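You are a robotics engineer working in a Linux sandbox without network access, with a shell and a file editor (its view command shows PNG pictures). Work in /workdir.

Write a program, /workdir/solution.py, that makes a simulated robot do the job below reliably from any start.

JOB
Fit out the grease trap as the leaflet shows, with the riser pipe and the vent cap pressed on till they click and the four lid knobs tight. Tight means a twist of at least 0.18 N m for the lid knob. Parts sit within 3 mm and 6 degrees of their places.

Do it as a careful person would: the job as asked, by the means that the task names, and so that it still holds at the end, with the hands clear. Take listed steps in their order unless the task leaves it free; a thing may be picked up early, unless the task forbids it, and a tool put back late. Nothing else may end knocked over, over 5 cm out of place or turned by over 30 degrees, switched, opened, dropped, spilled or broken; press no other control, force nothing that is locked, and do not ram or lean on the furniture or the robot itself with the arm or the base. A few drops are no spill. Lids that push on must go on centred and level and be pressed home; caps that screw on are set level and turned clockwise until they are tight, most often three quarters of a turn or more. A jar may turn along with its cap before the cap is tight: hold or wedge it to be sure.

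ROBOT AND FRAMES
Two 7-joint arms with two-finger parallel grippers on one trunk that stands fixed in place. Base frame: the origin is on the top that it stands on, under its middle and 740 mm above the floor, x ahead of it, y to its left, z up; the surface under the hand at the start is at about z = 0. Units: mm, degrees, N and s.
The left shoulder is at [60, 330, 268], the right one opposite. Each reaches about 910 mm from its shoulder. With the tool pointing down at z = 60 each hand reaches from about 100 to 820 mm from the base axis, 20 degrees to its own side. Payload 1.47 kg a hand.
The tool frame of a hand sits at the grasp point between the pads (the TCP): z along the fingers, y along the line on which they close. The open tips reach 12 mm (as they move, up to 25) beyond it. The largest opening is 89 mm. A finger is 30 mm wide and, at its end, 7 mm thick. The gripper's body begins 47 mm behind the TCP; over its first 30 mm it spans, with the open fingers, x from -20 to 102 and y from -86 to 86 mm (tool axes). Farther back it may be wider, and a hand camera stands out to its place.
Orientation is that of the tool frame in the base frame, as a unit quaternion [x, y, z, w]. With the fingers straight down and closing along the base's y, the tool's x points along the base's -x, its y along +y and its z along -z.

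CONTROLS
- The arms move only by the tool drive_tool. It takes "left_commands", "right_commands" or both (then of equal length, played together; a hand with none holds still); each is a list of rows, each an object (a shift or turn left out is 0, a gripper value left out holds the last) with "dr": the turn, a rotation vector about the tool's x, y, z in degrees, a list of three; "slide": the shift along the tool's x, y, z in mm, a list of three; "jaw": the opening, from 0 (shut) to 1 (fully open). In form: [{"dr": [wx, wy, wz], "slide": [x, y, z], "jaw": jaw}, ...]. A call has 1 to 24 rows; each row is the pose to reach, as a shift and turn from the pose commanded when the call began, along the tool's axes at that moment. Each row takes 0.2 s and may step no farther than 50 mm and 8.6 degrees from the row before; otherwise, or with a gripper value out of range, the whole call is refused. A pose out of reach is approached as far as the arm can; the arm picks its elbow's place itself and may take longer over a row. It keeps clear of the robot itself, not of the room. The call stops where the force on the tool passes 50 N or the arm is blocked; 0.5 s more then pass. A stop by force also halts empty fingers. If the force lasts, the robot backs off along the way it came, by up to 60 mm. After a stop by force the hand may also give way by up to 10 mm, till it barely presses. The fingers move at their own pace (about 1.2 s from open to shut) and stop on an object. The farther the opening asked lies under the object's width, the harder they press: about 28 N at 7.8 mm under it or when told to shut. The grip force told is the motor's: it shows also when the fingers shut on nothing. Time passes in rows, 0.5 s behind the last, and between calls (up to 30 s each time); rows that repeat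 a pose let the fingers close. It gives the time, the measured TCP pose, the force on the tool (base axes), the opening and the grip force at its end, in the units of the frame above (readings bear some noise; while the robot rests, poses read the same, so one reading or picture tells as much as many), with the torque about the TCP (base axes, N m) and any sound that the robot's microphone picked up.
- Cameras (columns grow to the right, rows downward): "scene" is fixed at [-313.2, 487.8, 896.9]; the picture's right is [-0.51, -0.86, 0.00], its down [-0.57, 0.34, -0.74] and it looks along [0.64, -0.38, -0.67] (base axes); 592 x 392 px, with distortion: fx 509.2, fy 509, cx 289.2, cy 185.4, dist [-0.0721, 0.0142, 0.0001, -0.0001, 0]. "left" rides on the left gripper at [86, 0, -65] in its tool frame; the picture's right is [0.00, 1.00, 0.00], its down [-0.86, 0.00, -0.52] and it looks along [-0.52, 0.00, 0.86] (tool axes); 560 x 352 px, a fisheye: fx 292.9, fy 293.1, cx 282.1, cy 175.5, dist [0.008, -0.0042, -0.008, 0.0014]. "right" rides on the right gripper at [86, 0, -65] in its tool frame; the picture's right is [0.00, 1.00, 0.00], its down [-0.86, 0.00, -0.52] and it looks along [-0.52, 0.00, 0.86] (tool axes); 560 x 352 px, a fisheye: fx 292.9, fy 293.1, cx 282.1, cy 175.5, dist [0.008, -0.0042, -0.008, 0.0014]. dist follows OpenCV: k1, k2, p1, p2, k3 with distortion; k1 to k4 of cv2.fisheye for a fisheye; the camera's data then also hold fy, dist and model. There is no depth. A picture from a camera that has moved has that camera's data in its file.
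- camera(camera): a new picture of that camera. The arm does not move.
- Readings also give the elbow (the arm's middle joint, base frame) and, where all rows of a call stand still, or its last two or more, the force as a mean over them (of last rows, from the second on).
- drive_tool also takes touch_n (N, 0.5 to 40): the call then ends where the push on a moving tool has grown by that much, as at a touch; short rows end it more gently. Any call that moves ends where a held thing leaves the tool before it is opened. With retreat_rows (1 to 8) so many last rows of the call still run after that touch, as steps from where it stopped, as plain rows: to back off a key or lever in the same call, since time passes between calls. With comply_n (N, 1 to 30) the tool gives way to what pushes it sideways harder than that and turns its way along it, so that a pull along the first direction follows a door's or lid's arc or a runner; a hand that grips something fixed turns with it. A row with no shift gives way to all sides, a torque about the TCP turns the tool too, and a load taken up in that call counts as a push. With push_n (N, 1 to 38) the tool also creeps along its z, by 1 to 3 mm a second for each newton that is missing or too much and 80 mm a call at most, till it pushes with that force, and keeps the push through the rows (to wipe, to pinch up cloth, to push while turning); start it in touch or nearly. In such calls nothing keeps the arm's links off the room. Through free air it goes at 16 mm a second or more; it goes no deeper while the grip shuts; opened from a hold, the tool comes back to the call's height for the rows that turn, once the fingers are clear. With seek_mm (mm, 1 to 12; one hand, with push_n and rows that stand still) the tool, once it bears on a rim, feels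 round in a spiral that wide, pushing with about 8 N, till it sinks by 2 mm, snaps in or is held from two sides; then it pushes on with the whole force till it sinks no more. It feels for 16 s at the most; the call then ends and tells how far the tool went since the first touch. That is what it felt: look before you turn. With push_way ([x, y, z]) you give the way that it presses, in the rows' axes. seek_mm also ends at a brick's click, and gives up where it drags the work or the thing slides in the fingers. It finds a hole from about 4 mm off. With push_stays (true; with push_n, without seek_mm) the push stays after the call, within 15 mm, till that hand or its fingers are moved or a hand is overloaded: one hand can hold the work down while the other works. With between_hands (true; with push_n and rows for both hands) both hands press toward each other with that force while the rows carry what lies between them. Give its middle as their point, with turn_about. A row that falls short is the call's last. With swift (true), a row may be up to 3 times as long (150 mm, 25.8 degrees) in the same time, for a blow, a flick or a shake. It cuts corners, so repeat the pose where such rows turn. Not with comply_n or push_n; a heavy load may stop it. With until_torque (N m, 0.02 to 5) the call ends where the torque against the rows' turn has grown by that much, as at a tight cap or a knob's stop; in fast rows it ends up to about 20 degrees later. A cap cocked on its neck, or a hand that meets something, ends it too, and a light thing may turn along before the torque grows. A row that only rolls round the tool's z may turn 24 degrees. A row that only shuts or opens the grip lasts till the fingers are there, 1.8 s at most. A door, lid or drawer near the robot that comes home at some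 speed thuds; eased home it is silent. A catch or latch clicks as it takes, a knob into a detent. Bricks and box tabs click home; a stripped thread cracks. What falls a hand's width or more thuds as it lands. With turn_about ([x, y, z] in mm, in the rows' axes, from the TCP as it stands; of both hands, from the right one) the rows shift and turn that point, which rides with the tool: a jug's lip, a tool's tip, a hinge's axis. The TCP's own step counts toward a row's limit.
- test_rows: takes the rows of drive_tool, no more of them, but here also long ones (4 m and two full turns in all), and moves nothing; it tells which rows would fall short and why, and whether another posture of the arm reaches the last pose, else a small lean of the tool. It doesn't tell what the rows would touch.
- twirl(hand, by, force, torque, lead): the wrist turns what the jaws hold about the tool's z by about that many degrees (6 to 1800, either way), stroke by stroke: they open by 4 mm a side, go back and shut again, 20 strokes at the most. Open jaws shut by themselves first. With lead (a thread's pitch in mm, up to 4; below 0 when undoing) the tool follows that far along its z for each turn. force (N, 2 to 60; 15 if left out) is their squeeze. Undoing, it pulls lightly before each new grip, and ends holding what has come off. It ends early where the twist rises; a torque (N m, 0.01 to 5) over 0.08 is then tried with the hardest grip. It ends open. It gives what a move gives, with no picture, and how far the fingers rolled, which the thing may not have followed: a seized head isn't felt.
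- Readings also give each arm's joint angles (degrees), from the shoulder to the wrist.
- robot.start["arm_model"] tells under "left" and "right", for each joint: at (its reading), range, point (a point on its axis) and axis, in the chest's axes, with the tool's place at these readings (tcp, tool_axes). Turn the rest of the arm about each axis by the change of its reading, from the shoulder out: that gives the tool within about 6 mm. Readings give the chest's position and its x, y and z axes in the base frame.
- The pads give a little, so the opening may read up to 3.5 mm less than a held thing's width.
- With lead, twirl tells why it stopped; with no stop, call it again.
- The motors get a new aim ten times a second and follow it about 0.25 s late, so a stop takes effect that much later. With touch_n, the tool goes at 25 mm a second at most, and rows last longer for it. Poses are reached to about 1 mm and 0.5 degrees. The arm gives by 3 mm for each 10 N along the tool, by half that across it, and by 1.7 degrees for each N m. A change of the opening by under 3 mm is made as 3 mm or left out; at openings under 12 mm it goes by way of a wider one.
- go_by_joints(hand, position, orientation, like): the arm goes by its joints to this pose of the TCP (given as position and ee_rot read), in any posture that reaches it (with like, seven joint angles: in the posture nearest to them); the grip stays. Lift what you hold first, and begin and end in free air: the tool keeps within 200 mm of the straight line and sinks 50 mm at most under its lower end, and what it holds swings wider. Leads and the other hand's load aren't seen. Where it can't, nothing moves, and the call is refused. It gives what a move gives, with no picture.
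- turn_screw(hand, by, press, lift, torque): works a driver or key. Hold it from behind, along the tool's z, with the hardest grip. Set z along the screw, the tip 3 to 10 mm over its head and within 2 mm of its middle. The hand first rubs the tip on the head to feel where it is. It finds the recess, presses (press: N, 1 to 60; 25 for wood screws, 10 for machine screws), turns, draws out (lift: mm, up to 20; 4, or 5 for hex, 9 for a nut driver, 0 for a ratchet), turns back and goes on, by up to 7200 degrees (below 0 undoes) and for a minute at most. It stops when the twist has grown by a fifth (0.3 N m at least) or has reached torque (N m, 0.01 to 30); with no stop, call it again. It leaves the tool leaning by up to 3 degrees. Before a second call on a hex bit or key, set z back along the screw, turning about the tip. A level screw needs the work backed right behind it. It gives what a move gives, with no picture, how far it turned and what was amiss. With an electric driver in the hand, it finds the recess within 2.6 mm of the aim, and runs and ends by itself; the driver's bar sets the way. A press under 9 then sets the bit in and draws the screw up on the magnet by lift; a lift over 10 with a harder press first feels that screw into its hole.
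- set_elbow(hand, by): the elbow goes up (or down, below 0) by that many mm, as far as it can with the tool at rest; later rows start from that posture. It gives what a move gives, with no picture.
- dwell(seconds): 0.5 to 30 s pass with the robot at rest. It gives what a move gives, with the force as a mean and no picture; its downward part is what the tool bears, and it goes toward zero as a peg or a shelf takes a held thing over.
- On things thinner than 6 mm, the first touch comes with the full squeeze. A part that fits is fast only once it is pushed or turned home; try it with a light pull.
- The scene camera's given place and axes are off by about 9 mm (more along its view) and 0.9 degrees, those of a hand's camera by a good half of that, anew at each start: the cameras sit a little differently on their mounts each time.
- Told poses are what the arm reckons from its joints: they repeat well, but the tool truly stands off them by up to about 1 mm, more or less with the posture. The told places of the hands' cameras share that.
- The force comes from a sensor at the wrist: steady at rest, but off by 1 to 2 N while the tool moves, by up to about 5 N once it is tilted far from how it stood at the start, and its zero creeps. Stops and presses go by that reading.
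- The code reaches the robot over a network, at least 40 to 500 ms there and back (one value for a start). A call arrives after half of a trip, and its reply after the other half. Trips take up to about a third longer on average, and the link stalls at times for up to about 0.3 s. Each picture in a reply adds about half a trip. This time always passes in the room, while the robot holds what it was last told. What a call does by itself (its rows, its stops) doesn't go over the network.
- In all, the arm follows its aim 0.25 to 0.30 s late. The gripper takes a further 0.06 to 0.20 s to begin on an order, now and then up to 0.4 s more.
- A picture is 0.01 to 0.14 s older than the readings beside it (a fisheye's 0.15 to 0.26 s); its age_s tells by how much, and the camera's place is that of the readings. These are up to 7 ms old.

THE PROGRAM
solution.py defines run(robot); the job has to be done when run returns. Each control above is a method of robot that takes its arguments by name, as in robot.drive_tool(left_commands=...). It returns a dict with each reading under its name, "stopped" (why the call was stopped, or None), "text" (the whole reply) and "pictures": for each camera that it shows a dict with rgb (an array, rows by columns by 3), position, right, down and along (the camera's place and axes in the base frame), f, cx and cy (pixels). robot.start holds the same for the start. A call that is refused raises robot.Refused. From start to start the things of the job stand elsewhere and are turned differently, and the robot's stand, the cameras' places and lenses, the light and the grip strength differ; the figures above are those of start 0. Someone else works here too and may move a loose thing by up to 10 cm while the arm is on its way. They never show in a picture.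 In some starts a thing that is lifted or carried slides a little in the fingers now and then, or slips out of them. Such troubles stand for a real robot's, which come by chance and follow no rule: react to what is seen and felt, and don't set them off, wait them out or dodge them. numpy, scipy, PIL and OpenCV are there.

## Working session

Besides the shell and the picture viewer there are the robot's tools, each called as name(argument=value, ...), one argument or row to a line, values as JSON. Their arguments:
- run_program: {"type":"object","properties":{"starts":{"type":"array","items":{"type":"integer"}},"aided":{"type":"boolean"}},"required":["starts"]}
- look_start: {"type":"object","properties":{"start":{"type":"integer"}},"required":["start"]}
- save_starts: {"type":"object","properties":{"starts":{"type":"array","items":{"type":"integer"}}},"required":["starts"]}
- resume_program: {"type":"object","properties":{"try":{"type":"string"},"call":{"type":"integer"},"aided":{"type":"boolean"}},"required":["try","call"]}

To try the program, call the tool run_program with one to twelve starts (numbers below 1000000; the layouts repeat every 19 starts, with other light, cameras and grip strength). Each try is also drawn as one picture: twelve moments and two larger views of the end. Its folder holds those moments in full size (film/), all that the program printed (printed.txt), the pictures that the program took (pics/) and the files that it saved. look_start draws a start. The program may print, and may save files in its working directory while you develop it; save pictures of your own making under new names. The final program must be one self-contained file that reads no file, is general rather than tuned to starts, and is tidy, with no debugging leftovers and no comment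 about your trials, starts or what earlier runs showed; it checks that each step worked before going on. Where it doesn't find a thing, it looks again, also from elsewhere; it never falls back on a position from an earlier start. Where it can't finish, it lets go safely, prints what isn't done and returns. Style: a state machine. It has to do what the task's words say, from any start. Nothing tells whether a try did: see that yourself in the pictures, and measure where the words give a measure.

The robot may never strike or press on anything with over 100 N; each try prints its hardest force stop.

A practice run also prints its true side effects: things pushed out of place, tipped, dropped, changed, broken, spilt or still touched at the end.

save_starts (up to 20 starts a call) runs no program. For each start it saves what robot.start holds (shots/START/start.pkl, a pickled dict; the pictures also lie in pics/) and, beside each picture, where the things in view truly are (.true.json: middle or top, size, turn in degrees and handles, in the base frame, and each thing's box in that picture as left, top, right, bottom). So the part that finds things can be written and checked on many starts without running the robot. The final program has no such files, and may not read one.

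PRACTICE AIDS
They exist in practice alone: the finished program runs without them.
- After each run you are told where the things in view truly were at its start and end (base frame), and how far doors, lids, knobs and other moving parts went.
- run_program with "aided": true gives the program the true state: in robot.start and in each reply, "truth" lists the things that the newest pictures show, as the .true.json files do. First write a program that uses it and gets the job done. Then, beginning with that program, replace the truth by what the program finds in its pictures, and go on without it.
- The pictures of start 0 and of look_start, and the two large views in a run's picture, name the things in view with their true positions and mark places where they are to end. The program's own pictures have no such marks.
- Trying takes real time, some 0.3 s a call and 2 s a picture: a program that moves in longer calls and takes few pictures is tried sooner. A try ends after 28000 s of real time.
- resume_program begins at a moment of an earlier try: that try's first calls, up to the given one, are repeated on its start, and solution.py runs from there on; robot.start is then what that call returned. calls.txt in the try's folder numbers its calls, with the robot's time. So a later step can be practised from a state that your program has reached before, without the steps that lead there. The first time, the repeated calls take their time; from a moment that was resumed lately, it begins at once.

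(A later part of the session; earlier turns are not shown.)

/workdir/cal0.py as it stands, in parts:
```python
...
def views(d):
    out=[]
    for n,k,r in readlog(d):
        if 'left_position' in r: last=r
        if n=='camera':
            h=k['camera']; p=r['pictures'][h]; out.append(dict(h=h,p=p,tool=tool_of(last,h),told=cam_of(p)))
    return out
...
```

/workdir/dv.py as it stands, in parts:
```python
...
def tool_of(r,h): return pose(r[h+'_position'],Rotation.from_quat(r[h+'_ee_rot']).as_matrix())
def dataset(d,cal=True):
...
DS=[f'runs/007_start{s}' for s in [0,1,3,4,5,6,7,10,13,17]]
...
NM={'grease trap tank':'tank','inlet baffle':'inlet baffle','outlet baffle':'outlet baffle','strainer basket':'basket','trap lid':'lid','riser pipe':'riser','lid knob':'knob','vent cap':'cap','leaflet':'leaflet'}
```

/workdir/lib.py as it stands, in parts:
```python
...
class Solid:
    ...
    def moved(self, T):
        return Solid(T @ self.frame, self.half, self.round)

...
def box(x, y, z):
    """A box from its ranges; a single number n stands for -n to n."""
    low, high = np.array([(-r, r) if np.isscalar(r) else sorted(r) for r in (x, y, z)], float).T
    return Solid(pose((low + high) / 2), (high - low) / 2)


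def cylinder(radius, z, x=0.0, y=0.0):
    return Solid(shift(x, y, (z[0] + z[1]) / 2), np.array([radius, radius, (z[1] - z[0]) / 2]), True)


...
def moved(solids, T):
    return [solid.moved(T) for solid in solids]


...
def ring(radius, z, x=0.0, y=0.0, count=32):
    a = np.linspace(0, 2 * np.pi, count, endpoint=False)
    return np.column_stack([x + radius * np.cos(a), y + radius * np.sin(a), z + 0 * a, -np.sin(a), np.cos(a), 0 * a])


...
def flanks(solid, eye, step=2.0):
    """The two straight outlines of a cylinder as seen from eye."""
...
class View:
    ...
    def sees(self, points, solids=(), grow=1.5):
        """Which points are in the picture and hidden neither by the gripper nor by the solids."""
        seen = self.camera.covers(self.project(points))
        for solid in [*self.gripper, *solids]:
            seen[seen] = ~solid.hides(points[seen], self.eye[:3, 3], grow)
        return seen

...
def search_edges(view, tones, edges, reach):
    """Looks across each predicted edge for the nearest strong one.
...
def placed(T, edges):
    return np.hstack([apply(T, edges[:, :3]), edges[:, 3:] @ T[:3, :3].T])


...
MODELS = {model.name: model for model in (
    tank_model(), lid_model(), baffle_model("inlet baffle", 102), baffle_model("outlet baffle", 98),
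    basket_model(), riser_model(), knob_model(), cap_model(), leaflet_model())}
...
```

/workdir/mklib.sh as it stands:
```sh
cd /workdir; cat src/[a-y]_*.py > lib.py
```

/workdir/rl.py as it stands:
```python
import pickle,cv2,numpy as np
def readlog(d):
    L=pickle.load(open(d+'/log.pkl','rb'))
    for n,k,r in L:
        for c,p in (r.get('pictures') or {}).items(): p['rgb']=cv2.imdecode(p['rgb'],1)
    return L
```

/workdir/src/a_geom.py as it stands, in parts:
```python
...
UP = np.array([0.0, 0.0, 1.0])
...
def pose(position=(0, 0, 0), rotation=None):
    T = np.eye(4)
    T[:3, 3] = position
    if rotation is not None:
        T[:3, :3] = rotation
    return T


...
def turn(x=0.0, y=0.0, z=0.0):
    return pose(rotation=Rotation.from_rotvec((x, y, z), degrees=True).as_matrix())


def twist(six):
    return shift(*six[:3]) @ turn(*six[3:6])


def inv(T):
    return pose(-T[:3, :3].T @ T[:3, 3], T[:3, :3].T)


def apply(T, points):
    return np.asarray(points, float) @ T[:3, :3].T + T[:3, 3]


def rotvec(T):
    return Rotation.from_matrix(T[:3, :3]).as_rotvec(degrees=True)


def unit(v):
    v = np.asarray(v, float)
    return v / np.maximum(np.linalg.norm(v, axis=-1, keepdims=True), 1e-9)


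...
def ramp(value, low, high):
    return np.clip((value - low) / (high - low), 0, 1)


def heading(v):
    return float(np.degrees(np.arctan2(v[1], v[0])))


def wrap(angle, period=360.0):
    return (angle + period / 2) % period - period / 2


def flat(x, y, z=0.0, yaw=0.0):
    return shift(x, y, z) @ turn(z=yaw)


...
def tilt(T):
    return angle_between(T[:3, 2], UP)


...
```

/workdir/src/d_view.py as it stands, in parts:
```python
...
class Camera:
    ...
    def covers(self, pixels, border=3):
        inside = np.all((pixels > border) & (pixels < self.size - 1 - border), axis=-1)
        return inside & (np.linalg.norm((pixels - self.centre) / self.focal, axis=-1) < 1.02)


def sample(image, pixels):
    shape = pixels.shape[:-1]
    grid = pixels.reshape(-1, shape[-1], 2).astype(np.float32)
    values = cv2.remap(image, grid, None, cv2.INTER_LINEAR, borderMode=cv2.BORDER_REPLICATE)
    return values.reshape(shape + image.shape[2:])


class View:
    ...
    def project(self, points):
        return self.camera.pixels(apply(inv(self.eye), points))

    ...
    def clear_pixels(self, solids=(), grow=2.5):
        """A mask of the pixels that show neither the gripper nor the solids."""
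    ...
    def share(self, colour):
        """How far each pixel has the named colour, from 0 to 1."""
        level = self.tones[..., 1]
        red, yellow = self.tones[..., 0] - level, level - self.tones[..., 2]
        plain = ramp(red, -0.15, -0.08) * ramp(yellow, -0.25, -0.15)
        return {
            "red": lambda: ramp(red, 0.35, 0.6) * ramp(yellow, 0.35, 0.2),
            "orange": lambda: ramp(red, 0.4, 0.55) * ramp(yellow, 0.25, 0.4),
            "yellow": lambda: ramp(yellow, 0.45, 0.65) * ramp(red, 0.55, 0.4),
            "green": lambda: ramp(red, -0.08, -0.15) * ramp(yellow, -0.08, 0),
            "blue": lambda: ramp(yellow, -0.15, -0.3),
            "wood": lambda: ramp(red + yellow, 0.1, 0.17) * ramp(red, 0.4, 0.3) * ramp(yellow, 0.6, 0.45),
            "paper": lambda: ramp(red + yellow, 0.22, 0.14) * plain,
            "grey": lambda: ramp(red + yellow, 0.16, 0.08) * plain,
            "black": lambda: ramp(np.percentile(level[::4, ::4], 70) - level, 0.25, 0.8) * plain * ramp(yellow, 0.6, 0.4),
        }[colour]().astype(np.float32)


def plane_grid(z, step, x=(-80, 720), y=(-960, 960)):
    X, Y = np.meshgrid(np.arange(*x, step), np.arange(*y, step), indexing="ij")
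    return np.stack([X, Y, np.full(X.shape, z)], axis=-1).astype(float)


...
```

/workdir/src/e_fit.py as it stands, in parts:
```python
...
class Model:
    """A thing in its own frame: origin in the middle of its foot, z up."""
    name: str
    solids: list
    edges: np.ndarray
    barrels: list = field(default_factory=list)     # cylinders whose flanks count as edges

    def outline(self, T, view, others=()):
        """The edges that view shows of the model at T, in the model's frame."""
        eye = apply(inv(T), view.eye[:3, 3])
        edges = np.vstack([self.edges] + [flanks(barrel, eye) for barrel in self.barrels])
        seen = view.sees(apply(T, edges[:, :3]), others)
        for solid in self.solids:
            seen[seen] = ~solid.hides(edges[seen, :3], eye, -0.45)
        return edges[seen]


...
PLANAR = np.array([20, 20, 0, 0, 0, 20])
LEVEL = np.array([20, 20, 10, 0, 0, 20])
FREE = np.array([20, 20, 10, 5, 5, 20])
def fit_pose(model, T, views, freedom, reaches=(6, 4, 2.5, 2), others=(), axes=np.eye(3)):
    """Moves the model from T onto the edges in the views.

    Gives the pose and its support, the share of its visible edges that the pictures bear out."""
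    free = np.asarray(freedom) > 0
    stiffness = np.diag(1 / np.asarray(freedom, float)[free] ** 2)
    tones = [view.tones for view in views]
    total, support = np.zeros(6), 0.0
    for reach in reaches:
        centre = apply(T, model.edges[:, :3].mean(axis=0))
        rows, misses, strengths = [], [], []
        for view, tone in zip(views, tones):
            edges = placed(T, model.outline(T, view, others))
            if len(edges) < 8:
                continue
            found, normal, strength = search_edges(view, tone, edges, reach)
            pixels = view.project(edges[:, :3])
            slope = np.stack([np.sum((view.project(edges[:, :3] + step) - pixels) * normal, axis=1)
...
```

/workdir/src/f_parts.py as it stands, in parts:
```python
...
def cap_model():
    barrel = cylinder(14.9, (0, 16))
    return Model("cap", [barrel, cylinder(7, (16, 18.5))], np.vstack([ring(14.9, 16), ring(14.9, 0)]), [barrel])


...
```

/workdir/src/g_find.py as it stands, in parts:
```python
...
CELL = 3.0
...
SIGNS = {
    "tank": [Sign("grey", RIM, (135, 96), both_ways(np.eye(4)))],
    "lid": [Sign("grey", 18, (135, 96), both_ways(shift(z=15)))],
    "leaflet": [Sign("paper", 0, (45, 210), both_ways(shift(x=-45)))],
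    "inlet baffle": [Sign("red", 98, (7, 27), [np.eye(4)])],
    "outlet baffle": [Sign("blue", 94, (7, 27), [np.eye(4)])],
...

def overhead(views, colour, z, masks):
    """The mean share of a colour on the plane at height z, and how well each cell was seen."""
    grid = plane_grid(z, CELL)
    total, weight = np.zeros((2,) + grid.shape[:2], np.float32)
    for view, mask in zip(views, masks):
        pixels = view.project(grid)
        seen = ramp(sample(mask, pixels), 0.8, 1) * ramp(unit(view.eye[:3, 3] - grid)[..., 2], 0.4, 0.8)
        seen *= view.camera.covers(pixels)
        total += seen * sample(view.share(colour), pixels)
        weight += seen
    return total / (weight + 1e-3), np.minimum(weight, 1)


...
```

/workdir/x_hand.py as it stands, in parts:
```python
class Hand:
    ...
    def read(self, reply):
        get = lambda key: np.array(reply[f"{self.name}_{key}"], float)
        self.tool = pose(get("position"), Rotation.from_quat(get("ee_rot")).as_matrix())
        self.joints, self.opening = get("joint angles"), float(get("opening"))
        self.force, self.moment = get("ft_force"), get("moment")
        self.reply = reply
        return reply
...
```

```bash
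cd /workdir && python3 - <<'E'
s=open('src/d_view.py').read()
s=s.replace('''            "black": lambda: ramp(np.percentile(level[::4, ::4], 70) - level, 0.25, 0.8) * plain * ramp(yellow, 0.6, 0.4),
''','''            "black": lambda: plain * ramp(yellow, 0.6, 0.4) * np.maximum(
                ramp(np.percentile(level[::4, ::4], 70) - level, 0.25, 0.8), 0.8 * ramp(red + yellow, 0.16, 0.08)),
''')
open('src/d_view.py','w').write(s)

s=open('src/e_fit.py').read()
s=s.replace('''    name: str
    solids: list
    edges: np.ndarray
    barrels: list = field(default_factory=list)     # cylinders whose flanks count as edges
''','''    name: str
    solids: list
    edges: np.ndarray
    barrels: list = field(default_factory=list)     # cylinders whose flanks count as edges

    @cached_property
    def skin(self):
        return skin(self.solids, 12)

    @cached_property
    def middle(self):
        return (self.skin.min(axis=0) + self.skin.max(axis=0)) / 2
''')
s=s.replace("centre = apply(T, model.edges[:, :3].mean(axis=0))","centre = apply(T, model.middle)")
open('src/e_fit.py','w').write(s)

s=open('src/g_find.py').read()
a=s.index("def overhead(")
s=s[:a]+'''def overhead(views, masks, colours, z):
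    """The mean share of the colours on the plane at height z, and how well each cell was seen."""
    grid = plane_grid(z, CELL)
    total, weight = np.zeros((2,) + grid.shape[:2], np.float32)
    for view, mask in zip(views, masks):
        eye = view.eye[:3, 3]
        near = np.hypot(grid[..., 0] - eye[0], grid[..., 1] - eye[1]) < 2.3 * (eye[2] - z)
        if not near.any():
            continue
        window = tuple(slice(k.min(), k.max() + 1) for k in np.nonzero(near))
        pixels = view.project(grid[window])
        seen = ramp(sample(mask, pixels), 0.8, 1) * ramp(unit(eye - grid[window])[..., 2], 0.4, 0.8)
        seen *= view.camera.covers(pixels)
        total[window] += seen * sample(sum(view.share(colour) for colour in colours), pixels)
        weight[window] += seen
    return total / (weight + 1e-3), np.minimum(weight, 1)


def best_run(values):
    """The slice with the largest sum."""
    sums = np.r_[0, np.cumsum(values)]
    end = np.argmax(sums - np.minimum.accumulate(sums))
    return slice(np.argmin(sums[:end + 1]), end)


def patch_kernels(half, yaw, border):
    """The inside of a patch and a border around it, on the overhead grid."""
    n = int((np.linalg.norm(half) + 1.5 * border + 3) / CELL)
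    cells = np.stack(np.mgrid[-n:n + 1, -n:n + 1, 0:1], axis=-1)[:, :, 0] * CELL
    shape = cylinder(half[0], (-999, 999)) if len(half) == 1 else box(*half, 999).moved(turn(z=yaw))
    distance = shape.distance(cells)
    inside = ramp(distance, 1, -2) * (distance > -2 * border)
    around = ramp(distance, 0, 3) * (distance < border + 2)
    return [(kernel / kernel.sum()).astype(np.float32) for kernel in (inside, around)]


def spot(sign, views, masks, ground, region, count):
    """The likeliest places of a sign, as pairs of a score and the pose of the patch's middle on the ground."""
    share, seen = overhead(views, masks, [sign.colour], ground + sign.height)
    small = max(sign.half) < 40
    yaws = [0] if len(sign.half) == 1 else np.arange(0, 180, 10 if small else 4)
    scores = []
    for yaw in yaws:
        inside, around = ([cv2.filter2D(image, -1, kernel, borderType=cv2.BORDER_CONSTANT) for image in (share * seen, seen)]
                          for kernel in patch_kernels(sign.half, yaw, 8 if small else 14))
        scores.append(inside[0] / np.maximum(inside[1], 0.6) - (around[0] + 0.02) / (around[1] + 0.04))
    best, which = np.max(scores, axis=0) * region, np.argmax(scores, axis=0)
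    grid, places = plane_grid(ground, CELL), []
    while len(places) < count and best.max() > 0.25:
        cell = np.unravel_index(best.argmax(), best.shape)
        places.append((float(best[cell]), flat(*grid[cell], yaws[which[cell]])))
        best[np.linalg.norm(grid - grid[cell], axis=-1) < 1.7 * max(sign.half)] = 0
    return places


def best_views(model, T, views, others, count):
    """The views that show the most of the model, the nearest counting most."""
    centre = apply(T, model.middle)
    worth = [len(model.outline(T, view, others)) / np.linalg.norm(view.eye[:3, 3] - centre) for view in views]
    return [views[k] for k in np.argsort(worth)[::-1][:count] if worth[k] > 0.25 * max(worth)]


def match(model, guesses, views, others, freedom):
    """Fits each guess; gives the pairs of pose and support, the best first."""
    fits = [fit_pose(model, T, views, freedom, (7, 4), others) for T in guesses]
    fits = [fit_pose(model, T, views, freedom, (3, 2, 2), others) for T, _ in sorted(fits, key=lambda fit: -fit[1])[:4]]
    return sorted(fits, key=lambda fit: -fit[1])
'''
open('src/g_find.py','w').write(s)
E
cat > det2.py <<'E'
from dv import *
FIX=[cylinder(50,(0,330),60,s*330) for s in(-1,1)]+[cylinder(64,(0,12),60,s*330) for s in(-1,1)]+[cylinder(48,(0,85)),box((-100,75),30,(80,110))]
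for d in [DS[int(i)] for i in sys.argv[1:]] or DS:
    V,c,truth,_=dataset(d); S=[v for v in V if v.tag=='survey']
    t0=time.time(); known=list(FIX); masks=[v.clear_pixels(FIX) for v in S]; print(d)
    share,seen=overhead(S,masks,['wood','green','orange'],0)
    g=plane_grid(0,CELL); e=(share-0.45)*seen
    ys=best_run(e[(g[:,0,0]>-30)&(g[:,0,0]<220)].sum(0)); xs=best_run(e[:,ys].sum(1))
    region=np.zeros(share.shape); region[xs,ys]=1; print('  table',g[xs,ys][0,0,:2],g[xs,ys][-1,-1,:2],end=' ')
    for n,signs in SIGNS.items():
        m=MODELS[n]; tt=[t for t in truth if NM.get(t['name'])==n]
        tr=np.array([t['centre'] for t in tt]); out=[]
        for sg in signs:
            for sc,P in spot(sg,S,masks,0 if n in('tank','leaflet') else 4,region,7 if n=='knob' else 2):
                G=[P@A for A in sg.attitudes]; vs=best_views(m,G[0],S,known,6)
                if not vs: continue
                F=match(m,G,vs,known,PLANAR if n in('tank','leaflet') else LEVEL if n in('knob','cap') else FREE)
                out.append((sc*F[0][1],sc,F[0][1],F[0][0],F[1][1] if len(F)>1 else 0))
        out.sort(key=lambda o:-o[0]); k=4 if n=='knob' else 1
        def desc(o):
            C=apply(o[3],m.middle); i=np.linalg.norm(tr-C,axis=1).argmin()
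            return '%.2f*%.2f(%.2f) e%.1f %s'%(o[1],o[2],o[4],np.linalg.norm(tr[i]-C),'y%.0f'%wrap(heading(o[3][:3,0])-tt[i]['yaw']) if n in('tank','lid') else 't%.0f'%(tilt(o[3])-tt[i]['tilt']))
        print(n+':',' | '.join(desc(o) for o in out[:k]),'// %.2f*%.2f'%out[k][1:3] if len(out)>k else '',end='; ')
        for o in out[:k]:
            so=moved(m.solids,o[3]); known+=so; masks=[a*v.clear_pixels(so) for a,v in zip(masks,S)]
    print('   time',round(time.time()-t0,1))
E
python3 det2.py
```

```text
runs/007_start0
  table [ -65. -807.] [718. 543.] tank: 0.81*0.55(0.51) e0.7 y-0 // 0.39*0.11; lid: 0.84*0.60(0.57) e1.7 y-0 // 0.30*0.18; leaflet: 0.45*0.44(0.09) e1.5 t0 // 0.28*0.13; inlet baffle: 0.72*0.63(0.00) e1.7 t0 // 0.44*0.33; outlet baffle: 0.81*0.64(0.00) e0.8 t1 ; basket: 0.59*0.72(0.00) e1.4 t1 // 0.34*0.15; riser: 0.59*0.60(0.59) e1.5 t179 // 0.55*0.26; knob: 0.58*0.83(0.72) e2.0 t0 | 0.60*0.77(0.68) e1.4 t0 | 0.50*0.72(0.64) e2.3 t0 | 0.42*0.68(0.61) e1.9 t0 // 0.42*0.55; cap: 0.84*0.84(0.84) e3.9 t180 ;    time 20.3
runs/007_start1
  table [ -65. -501.] [718. 840.] tank: 0.81*0.65(0.60) e0.4 y-0 // 0.42*0.10; lid: 0.88*0.75(0.71) e0.7 y-0 // 0.42*0.19; leaflet: 0.47*0.43(0.17) e1.9 t0 // 0.33*0.10; inlet baffle: 0.79*0.61(0.00) e1.3 t0 ; outlet baffle: 0.88*0.65(0.00) e0.4 t1 ; basket: 0.65*0.68(0.00) e1.6 t1 // 0.74*0.26; riser: 0.74*0.56(0.52) e1.2 t0 // 0.45*0.16; knob: 0.74*0.71(0.64) e0.6 t0 | 0.69*0.68(0.62) e1.0 t0 | 0.52*0.70(0.64) e0.5 t0 | 0.49*0.71(0.54) e0.9 t0 // 0.48*0.41; cap: 0.82*0.79(0.79) e3.7 t180 ;    time 20.8
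runs/007_start3
  table [ -65. -903.] [718. 444.] tank: 0.80*0.64(0.59) e0.4 y0 // 0.42*0.12; lid: 0.87*0.81(0.76) e0.6 y-0 // 0.37*0.23; leaflet: 0.48*0.42(0.09) e1.9 t0 // 0.31*0.11; inlet baffle: 0.75*0.62(0.00) e1.6 t0 // 0.51*0.34; outlet baffle: 0.79*0.62(0.00) e1.4 t0 ; basket: 0.57*0.61(0.00) e2.2 t-1 // 0.50*0.15; riser: 0.74*0.47(0.44) e1.7 t0 // 0.42*0.26; knob: 0.54*0.79(0.68) e0.5 t0 | 0.58*0.69(0.51) e0.7 t0 | 0.50*0.70(0.60) e1.5 t0 | 0.40*0.69(0.57) e1.3 t0 // 0.46*0.33; cap: 0.87*0.80(0.79) e4.6 t180 ;    time 22.8
runs/007_start4
  table [ -80. -951.] [718. 408.] tank: 0.79*0.61(0.56) e0.4 y-0 // 0.30*0.12; lid: 0.88*0.76(0.71) e0.4 y-0 // 0.26*0.15; leaflet: 0.48*0.43(0.20) e1.3 t0 ; inlet baffle: 0.76*0.55(0.00) e2.0 t0 ; outlet baffle: 0.82*0.62(0.00) e1.2 t1 ; basket: 0.65*0.65(0.00) e2.4 t1 // 0.47*0.18; riser: 0.76*0.52(0.48) e3.1 t-0 // 0.34*0.27; knob: 0.73*0.68(0.57) e1.1 t0 | 0.71*0.69(0.61) e1.7 t0 | 0.56*0.73(0.64) e1.4 t0 | 0.48*0.70(0.63) e1.9 t0 // 0.48*0.55; cap: 0.86*0.80(0.80) e5.2 t180 ;    time 21.6
runs/007_start5
  table [ -80. -954.] [718. 408.] tank: 0.87*0.58(0.54) e0.4 y-0 // 0.31*0.10; lid: 0.72*0.60(0.57) e1.4 y-0 ; leaflet: 0.47*0.34(0.15) e1.7 t0 ; inlet baffle: 0.78*0.59(0.00) e0.6 t1 // 0.28*0.21; outlet baffle: 0.82*0.63(0.00) e1.3 t0 ; basket: 0.63*0.66(0.00) e1.6 t0 // 0.51*0.12; riser: 0.69*0.54(0.50) e1.4 t1 // 0.51*0.27; knob: 0.67*0.76(0.66) e0.5 t0 | 0.78*0.63(0.57) e6.0 t0 | 0.63*0.74(0.57) e1.5 t0 | 0.62*0.69(0.60) e1.2 t0 // 0.49*0.35; cap: 0.85*0.80(0.80) e2.0 t0 ;    time 23.5
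runs/007_start6
  table [ -65. -405.] [718. 942.] tank: 0.78*0.61(0.56) e0.4 y0 // 0.45*0.14; lid: 0.76*0.68(0.64) e1.9 y-0 // 0.48*0.16; leaflet: 0.49*0.37(0.15) e1.7 t0 // 0.31*0.13; inlet baffle: 0.76*0.60(0.00) e2.5 t0 // 0.32*0.22; outlet baffle: 0.89*0.62(0.00) e1.7 t1 ; basket: 0.70*0.60(0.00) e0.6 t0 // 0.46*0.23; riser: 0.75*0.52(0.48) e0.5 t1 // 0.59*0.31; knob: 0.71*0.66(0.59) e2.1 t0 | 0.76*0.59(0.56) e1.8 t0 | 0.59*0.67(0.63) e1.6 t0 | 0.49*0.71(0.58) e1.3 t0 // 0.48*0.40; cap: 0.83*0.79(0.79) e1.2 t0 ;    time 21.3
runs/007_start7
  table [ -65. -951.] [718. 396.] tank: 0.77*0.65(0.60) e0.7 y0 // 0.42*0.09; lid: 0.89*0.75(0.70) e1.5 y0 // 0.31*0.24; leaflet: 0.47*0.43(0.18) e1.4 t0 // 0.26*0.10; inlet baffle: 0.77*0.62(0.00) e1.4 t1 // 0.28*0.11; outlet baffle: 0.82*0.67(0.00) e1.2 t1 ; basket: 0.67*0.71(0.00) e0.7 t1 // 0.45*0.16; riser: 0.62*0.50(0.48) e2.3 t2 // 0.51*0.25; knob: 0.70*0.81(0.69) e0.9 t0 | 0.75*0.75(0.67) e3.1 t0 | 0.54*0.78(0.69) e1.4 t0 | 0.46*0.81(0.69) e0.8 t0 // 0.39*0.62; cap: 0.85*0.82(0.82) e3.0 t180 ;    time 21.7
runs/007_start10
  table [ -65. -804.] [718. 540.] tank: 0.70*0.73(0.68) e0.7 y-0 // 0.42*0.11; lid: 0.88*0.74(0.70) e1.1 y-0 // 0.29*0.23; leaflet: 0.46*0.51(0.11) e1.6 t0 // 0.29*0.11; inlet baffle: 0.72*0.63(0.00) e1.9 t1 ; outlet baffle: 0.80*0.61(0.00) e1.2 t0 ; basket: 0.60*0.71(0.00) e2.3 t1 // 0.36*0.16; riser: 0.71*0.49(0.47) e2.5 t-1 // 0.51*0.21; knob: 0.56*0.77(0.69) e1.7 t0 | 0.68*0.63(0.53) e1.7 t-0 | 0.43*0.78(0.69) e1.4 t0 | 0.45*0.67(0.46) e1.2 t0 // 0.37*0.35; cap: 0.85*0.82(0.82) e3.5 t180 ;    time 22.3
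runs/007_start13
  table [ -65. -600.] [718. 741.] tank: 0.85*0.63(0.59) e0.2 y-1 // 0.45*0.12; lid: 0.82*0.77(0.73) e0.9 y0 // 0.40*0.14; leaflet: 0.47*0.33(0.10) e1.5 t0 // 0.34*0.19; inlet baffle: 0.81*0.54(0.00) e2.0 t1 ; outlet baffle: 0.88*0.62(0.00) e1.0 t0 ; basket: 0.53*0.59(0.00) e2.1 t1 // 0.66*0.22; riser: 0.79*0.52(0.50) e1.2 t-0 // 0.46*0.26; knob: 0.72*0.63(0.56) e1.5 t0 | 0.62*0.65(0.56) e1.1 t0 | 0.54*0.71(0.51) e1.1 t0 | 0.51*0.63(0.51) e0.9 t0 // 0.44*0.36; cap: 0.84*0.75(0.75) e3.8 t180 ;    time 22.2
runs/007_start17
  table [ -65. -804.] [718. 540.] tank: 0.86*0.70(0.64) e0.6 y1 // 0.41*0.12; lid: 0.86*0.75(0.71) e1.7 y-0 // 0.30*0.23; leaflet: 0.46*0.47(0.12) e1.7 t0 // 0.29*0.17; inlet baffle: 0.72*0.64(0.00) e1.3 t1 ; outlet baffle: 0.78*0.64(0.00) e1.0 t1 ; basket: 0.59*0.72(0.00) e1.6 t1 // 0.38*0.15; riser: 0.77*0.60(0.55) e1.0 t-0 // 0.40*0.27; knob: 0.57*0.76(0.55) e0.8 t0 | 0.57*0.76(0.65) e0.4 t0 | 0.52*0.79(0.69) e0.8 t0 | 0.52*0.67(0.49) e0.7 t0 // 0.52*0.29; cap: 0.83*0.82(0.81) e1.3 t0 ;    time 23.5
```

```bash
cd /workdir && cat >> src/g_find.py <<'E'


def socket_evidence(T, views, others):
    """Positive where the riser's wide socket lies at the foot of T, negative where it lies at the top.

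    The socket shows by its width and by the thin line of its step."""
    barrel = cylinder(19.2, (0, 52))
    widths, lines = [], []
    for view in views:
        eye = apply(inv(T), view.eye[:3, 3])
        swell = []
        for zone in ((2, 14), (38, 50)):
            edges = flanks(cylinder(19.2, zone), eye, 1.0)
            points, outward = apply(T, edges[:, :3]), unit(edges[:, :3] * (1, 1, 0)) @ T[:3, :3].T
            found, normal, strength = search_edges(view, view.tones, placed(T, edges), 4)
            pixels = view.project(points)
            offset = np.sum((found - pixels) * normal, axis=1) / np.sum((view.project(points + outward) - pixels) * normal, axis=1)
            offset[~view.sees(points, others) | (strength < 0.15)] = np.nan
            swell.append([np.nanmedian(side) if np.isfinite(side).sum() > 4 else np.nan for side in offset.reshape(2, -1)])
        widths.append(np.clip(np.sum(np.subtract(*swell)) / 2, -1, 1))
        contrast = []
        for z in (16, 36):
            arc = ring(19.2, z, count=90)[:, :3]
            arc = arc[(np.sum(unit(arc * (1, 1, 0)) * unit(eye - arc), axis=1) > 0.25) & view.sees(apply(T, arc), others)]
            if len(arc) < 10:
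                break
            strips = apply(T, arc[:, None] + np.arange(-4, 4.1, 0.25)[:, None] * UP)
            profile = sample(view.tones, view.project(strips)).mean(axis=(0, 2))
            contrast.append(np.abs(2 * profile[6:-6] - profile[:-12] - profile[12:]).max())
        if len(contrast) == 2:
            lines.append(np.clip((contrast[0] - contrast[1]) / 0.08, -1, 1))
    return float(np.nansum(widths) + np.sum(lines)), widths, lines
E
sed -i '/    barrel = cylinder(19.2, (0, 52))/d' src/g_find.py
sed -i 's/np.vstack(\[ring(14.9, 16), ring(14.9, 0)\])/np.vstack([ring(14.9, 16), ring(14.9, 0), ring(11.5, 0)])/' src/f_parts.py
cat > det3.py <<'E'
from dv import *
def mid(m,T): return apply(T,m.middle)
for d in DS:
    V,c,truth,_=dataset(d); S=[v for v in V if v.tag=='survey']; print(d)
    for t in truth:
        n=NM.get(t['name'])
        if n not in('riser','knob','cap'): continue
        m=MODELS[n]; C=np.array(t['centre']); Cs=[v for v in V if v.tag=='close' and np.linalg.norm(v.eye[:3,3]-C)<260 and v.sees(C[None])[0]]
        Cs=sorted(Cs,key=lambda v:np.linalg.norm(v.eye[:3,3]-C))[:2]
        if len(Cs)<2: continue
        G=[flat(C[0]+2,C[1]-2,4,yw)@A for sg in SIGNS[n] for A in sg.attitudes for yw in ([0] if n!='riser' or len(sg.half)==1 else range(0,180,30))]
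        F=match(m,G,Cs,[],FREE if n=='riser' else LEVEL)
        print('  ',n,t['tilt'],' '.join('%.2f/%d'%(s,tilt(T)) for T,s in F),'err',(mid(m,F[0][0])-C).round(1),end='' if n=='riser' else '\n')
        if n=='riser':
            e,w,l=socket_evidence(F[0][0],Cs,[]); print(' ev %.2f'%e,np.array(w),np.array(l),heading(F[0][0][:3,2]).__round__(),t['yaw'])
E
python3 det3.py 2>&1
```

```text
runs/007_start0
   riser 0 0.58/177 0.56/4 0.19/95 0.17/90 err [ 1.3 -1.1 -1. ] ev -0.61 [ 0.67 -1.  ] [-0.27] -50 -78.0
   knob 0 0.77/0 0.56/180 0.35/89 0.34/89 err [ 1.8 -0.6  3. ]
   knob 0 0.73/0 0.53/180 0.38/89 0.36/89 err [ 2.3 -0.3  0.9]
   knob 0 0.71/0 0.52/180 0.39/89 0.35/89 err [ 1.1 -1.6  3. ]
   cap 0 0.83/0 0.63/180 0.39/89 0.38/89 err [ 1.3 -2.1  1.5]
runs/007_start1
   riser 92 0.55/93 0.43/85 0.15/2 0.14/84 err [ 0.7 -0.4  0.6] ev 3.39 [1. 1.] [0.39 1.  ] 0 91.0
   knob 0 0.74/0 0.53/180 0.35/89 0.31/89 err [ 0.7 -0.1  0.1]
   knob 0 0.75/0 0.55/180 0.39/89 0.37/89 err [ 0.9 -0.8  0.4]
   knob 0 0.69/0 0.47/180 0.36/89 0.31/89 err [ 0.6 -0.4  0.9]
   knob 0 0.69/0 0.52/180 0.37/89 0.36/89 err [-0.2 -0.4  0.3]
   cap 0 0.88/0 0.65/180 0.34/89 0.33/89 err [ 0.8 -0.7 -0.4]
runs/007_start3
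   riser 92 0.48/92 0.38/88 0.17/95 0.16/82 err [-0.1  0.4 -0.8] ev 2.17 [1. 1.] [0.07 0.1 ] 149 -122.0
   knob 0 0.73/0 0.52/180 0.37/89 0.36/89 err [-0.1  0.1 -0.2]
   knob 0 0.68/0 0.49/180 0.37/89 0.33/89 err [-0.2 -0.4 -0.3]
   knob 0 0.66/0 0.37/89 0.36/89 0.28/89 err [-0.4  1.5  0.6]
   knob 0 0.47/0 0.26/89 0.24/89 0.24/89 err [-0.   0.8  0.6]
   cap 0 0.84/0 0.62/180 0.36/89 0.33/89 err [ 0.1 -0.  -0.8]
runs/007_start4
   riser 92 0.51/93 0.41/86 0.16/88 0.16/92 err [-0.  -0.8  0.9] ev 2.35 [1. 1.] [0.3  0.05] -95 -4.0
   knob 0 0.63/0 0.36/89 0.36/89 0.33/89 err [-0.2 -0.1  0.7]
   knob 0 0.68/0 0.49/180 0.37/89 0.36/89 err [ 0.7 -0.1 -0. ]
   cap 0 0.80/0 0.59/180 0.36/89 0.34/89 err [ 0.7 -0.4 -0.7]
runs/007_start5
   knob 0 0.63/0 0.46/180 0.34/89 0.32/89 err [ 0.4 -0.6  0. ]
   knob 0 0.66/0 0.41/89 0.38/89 0.32/89 err [-0.3  0.2  0.7]
   knob 0 0.70/0 0.50/180 0.31/89 0.30/89 err [0.1 0.2 1. ]
   cap 0 0.80/0 0.56/180 0.33/89 0.33/89 err [-0.   0.4 -0.7]
runs/007_start6
   riser 92 0.44/93 0.36/85 0.17/95 0.13/92 err [-0.5  0.2 -0.2] ev 2.37 [0.92 1.  ] [0.32 0.12] 31 121.0
   knob 0 0.63/0 0.48/180 0.33/89 0.33/89 err [-1.   0.5  0.6]
   knob 0 0.69/0 0.36/180 0.32/89 0.28/89 err [-0.3  0.2 -0.6]
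   knob 0 0.74/0 0.54/180 0.38/89 0.36/89 err [-0.4  0.  -0.3]
   knob 0 0.68/0 0.47/180 0.35/89 0.31/89 err [-0.8  0.1  0.4]
   cap 0 0.76/0 0.53/180 0.35/89 0.33/89 err [-0.1 -0.2 -1.2]
runs/007_start7
   knob 0 0.73/0 0.54/180 0.31/89 0.28/89 err [-0.9 -0.2 -0. ]
   knob 0 0.80/0 0.58/180 0.46/89 0.46/89 err [-0.7 -0.4  0.1]
   knob 0 0.77/0 0.55/180 0.32/89 0.29/89 err [-0.9 -0.2  1. ]
   cap 0 0.79/0 0.56/180 0.35/89 0.33/89 err [-1.   0.4  0.4]
runs/007_start10
   riser 92 0.40/92 0.33/87 0.19/88 0.18/91 err [-0.1 -0.7 -0.4] ev 1.86 [0.27 1.  ] [0.46 0.12] -90 1.0
   knob 0 0.74/0 0.54/180 0.30/89 0.29/89 err [0.8 0.4 0.8]
   knob 0 0.76/0 0.55/180 0.39/89 0.30/89 err [ 1.  -0.4  0.5]
   knob 0 0.61/0 0.37/89 0.35/89 0.33/89 err [ 0.8 -0.6  1.5]
   cap 0 0.68/0 0.53/180 0.41/89 0.36/89 err [ 0.5 -0.9  0.4]
runs/007_start13
   riser 92 0.47/93 0.47/93 0.38/86 0.38/86 err [ 0.3 -0.5 -0.6] ev 3.20 [1. 1.] [0.46 0.74] 41 132.0
   knob 0 0.69/0 0.51/180 0.36/89 0.35/89 err [-0.3 -1.  -0.5]
   knob 0 0.63/0 0.44/180 0.36/89 0.31/89 err [ 0.  -0.6 -0.5]
   knob 0 0.63/0 0.36/89 0.29/180 0.27/89 err [-0.3  0.3  0.7]
   cap 0 0.78/0 0.55/180 0.34/89 0.32/89 err [-0.2 -0.1 -1.2]
runs/007_start17
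   riser 92 0.56/92 0.47/92 0.45/86 0.45/85 err [-0.2 -0.7  0.7] ev 3.06 [1. 1.] [0.06 1.  ] 112 -158.0
   knob 0 0.65/0 0.34/89 0.32/89 0.28/180 err [-0.2  0.1 -0.9]
   knob 0 0.64/0 0.34/89 0.32/180 0.32/89 err [ 0.1 -0.4 -0.5]
   knob 0 0.77/0 0.55/180 0.38/89 0.38/89 err [-0.6  0.   0.5]
   knob 0 0.71/0 0.42/89 0.40/89 0.32/89 err [ 0.7 -0.5  2. ]
   cap 0 0.84/0 0.62/180 0.37/89 0.35/89 err [-0.5  0.1  0.1]
```

```bash
cd /workdir
python3 - <<'E'
from dv import *
L_=readlog('runs/010_start38'); h='left'; cmd=None; n=0
for i,(name,k,r) in enumerate(L_[:150]):
    if name=='go_by_joints' and k['hand']==h: cmd=pose(k['position'],Rotation.from_quat(k['orientation']).as_matrix()); d='joints'
    elif name=='drive_tool' and h+'_commands' in k and cmd is not None:
        row=k[h+'_commands'][-1]; new=cmd@twist(list(row.get('slide',[0,0,0]))+list(row.get('dr',[0,0,0]))); d='move %s'%(new[:3,3]-cmd[:3,3]).round(1); cmd=new
        if r['stopped'] or 'push_n' in k: cmd=None; print('stop'); continue
    elif name=='dwell': d='  dwell'
    else: continue
    if cmd is not None and (i<22 or 45<i<95):
        T=tool_of(r,h); print(d.ljust(32),(T[:3,3]-cmd[:3,3]).round(2),rotvec(T@inv(cmd)).round(2))
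E
```

```text
joints                           [ 0.   0.1 -0.1] [ 0.11 -0.11  0.  ]
move [0. 0. 0.]                  [ 0.   0.3 -0.4] [ 0.11 -0.11  0.11]
move [  -0.3   -0.6 -172.3]      [-0.05  0.54  0.12] [0.23 0.11 0.11]
  dwell                          [-0.05  0.74  0.32] [0.11 0.   0.23]
move [ 0.4 -0.1 -0.7]            [ 0.25 -0.05 -0.17] [0.12 0.11 0.34]
  dwell                          [ 0.25  0.05 -0.17] [0.12 0.11 0.34]
move [-0.3  0.7  0.5]            [-0.66  0.34 -0.15] [ 0.12  0.23 -0.11]
  dwell                          [-0.36  0.14  0.35] [ 0.12  0.23 -0.11]
  dwell                          [-0.36  0.14  0.35] [ 0.12  0.23 -0.11]
move [  0.8  -0.2 -45.5]         [-0.74  0.64 -0.34] [ 0.12  0.34 -0.12]
  dwell                          [-0.54  0.64  0.06] [ 0.    0.11 -0.  ]
move [-0.  -0.4  0.3]            [ 0.36  0.24 -0.12] [-0.11  0.11 -0.  ]
  dwell                          [ 0.36  0.34 -0.12] [-0.11  0.11  0.11]
move [-0.9  0.3  0.2]            [-0.04  0.03 -0.3 ] [-0.23  0.11  0.11]
  dwell                          [-0.04  0.13 -0.3 ] [-0.23  0.11  0.23]
move [0. 0. 0.]                  [-0.14  0.03  0.4 ] [-0.23 -0.    0.11]
  dwell                          [-0.24  0.03  0.4 ] [-0.23  0.11  0.11]
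stop
joints                           [ 0.5 -0.4 -0.4] [-0.14  0.22 -0.07]
move [0. 0. 0.]                  [-0.5  0.2 -0.6] [-0.15  0.33 -0.07]
move [   1.2    0.1 -113.3]      [ 0.05  0.2  -0.35] [ 0.1   0.13 -0.02]
  dwell                          [-0.35  0.2   0.15] [ 0.1   0.13 -0.02]
move [-0.8 -0.3 -0.8]            [-0.35 -0.2  -0.29] [-0.02  0.23 -0.08]
  dwell                          [-0.25 -0.2  -0.19] [-0.02  0.23 -0.08]
move [-0.1  0.4  0.3]            [-0.15 -0.6  -0.53] [-0.15  0.33 -0.15]
  dwell                          [-0.15 -0.6  -0.53] [-0.15  0.33 -0.15]
  dwell                          [-0.15 -0.6  -0.53] [-0.15  0.33 -0.15]
move [  0.2   0.5 -44.7]         [ 0.19  0.19 -0.38] [ 0.1   0.13 -0.1 ]
  dwell                          [-0.41  0.19 -0.48] [ 0.1   0.13 -0.1 ]
move [ 0.  -0.9 -0.1]            [ 0.19  0.19 -0.52] [-0.02  0.23 -0.05]
  dwell                          [ 0.29  0.29 -0.42] [-0.02  0.23 -0.05]
move [-0.7 -0.1 -0.1]            [ 0.19 -0.61 -0.36] [ 0.24 -0.09 -0.01]
  dwell                          [ 0.09 -0.41 -0.46] [ 0.23  0.02 -0.12]
move [0. 0. 0.]                  [-0.01 -0.41 -0.46] [ 0.11  0.01 -0.12]
  dwell                          [-0.01 -0.41 -0.46] [ 0.23  0.02 -0.12]
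move [ 0.3  0.8 30. ]            [-0.5  -0.13 -0.  ] [ 0.11  0.01 -0.18]
move [ -0.    0.3 148.4]         [-0.66 -0.23 -0.6 ] [ 0.11  0.01 -0.18]
  dwell                          [-0.26 -0.33 -0.6 ] [ 0.11  0.01 -0.18]
joints                           [0.6 0.7 0.6] [ 0.   -0.    0.11]
  dwell                          [ 0.6  0.9 -0.1] [ 0.   -0.    0.11]
move [ -0.6  -0.9 -62.8]         [ 0.2  -0.1   0.26] [ 0.   -0.    0.23]
  dwell                          [0.2  0.1  0.16] [ 0.   -0.    0.23]
move [ 0.4  0.8 -0.3]            [0.5  0.   0.21] [-0.   -0.   -0.11]
  dwell                          [ 0.4  -0.1   0.31] [-0.   -0.   -0.11]
move [-0.2  0.2 -0.2]            [ 0.6  -0.3   0.07] [-0. -0.  0.]
  dwell                          [ 0.6  -0.3   0.07] [-0. -0.  0.]
  dwell                          [ 0.6  -0.3   0.07] [-0. -0.  0.]
stop
stop
```

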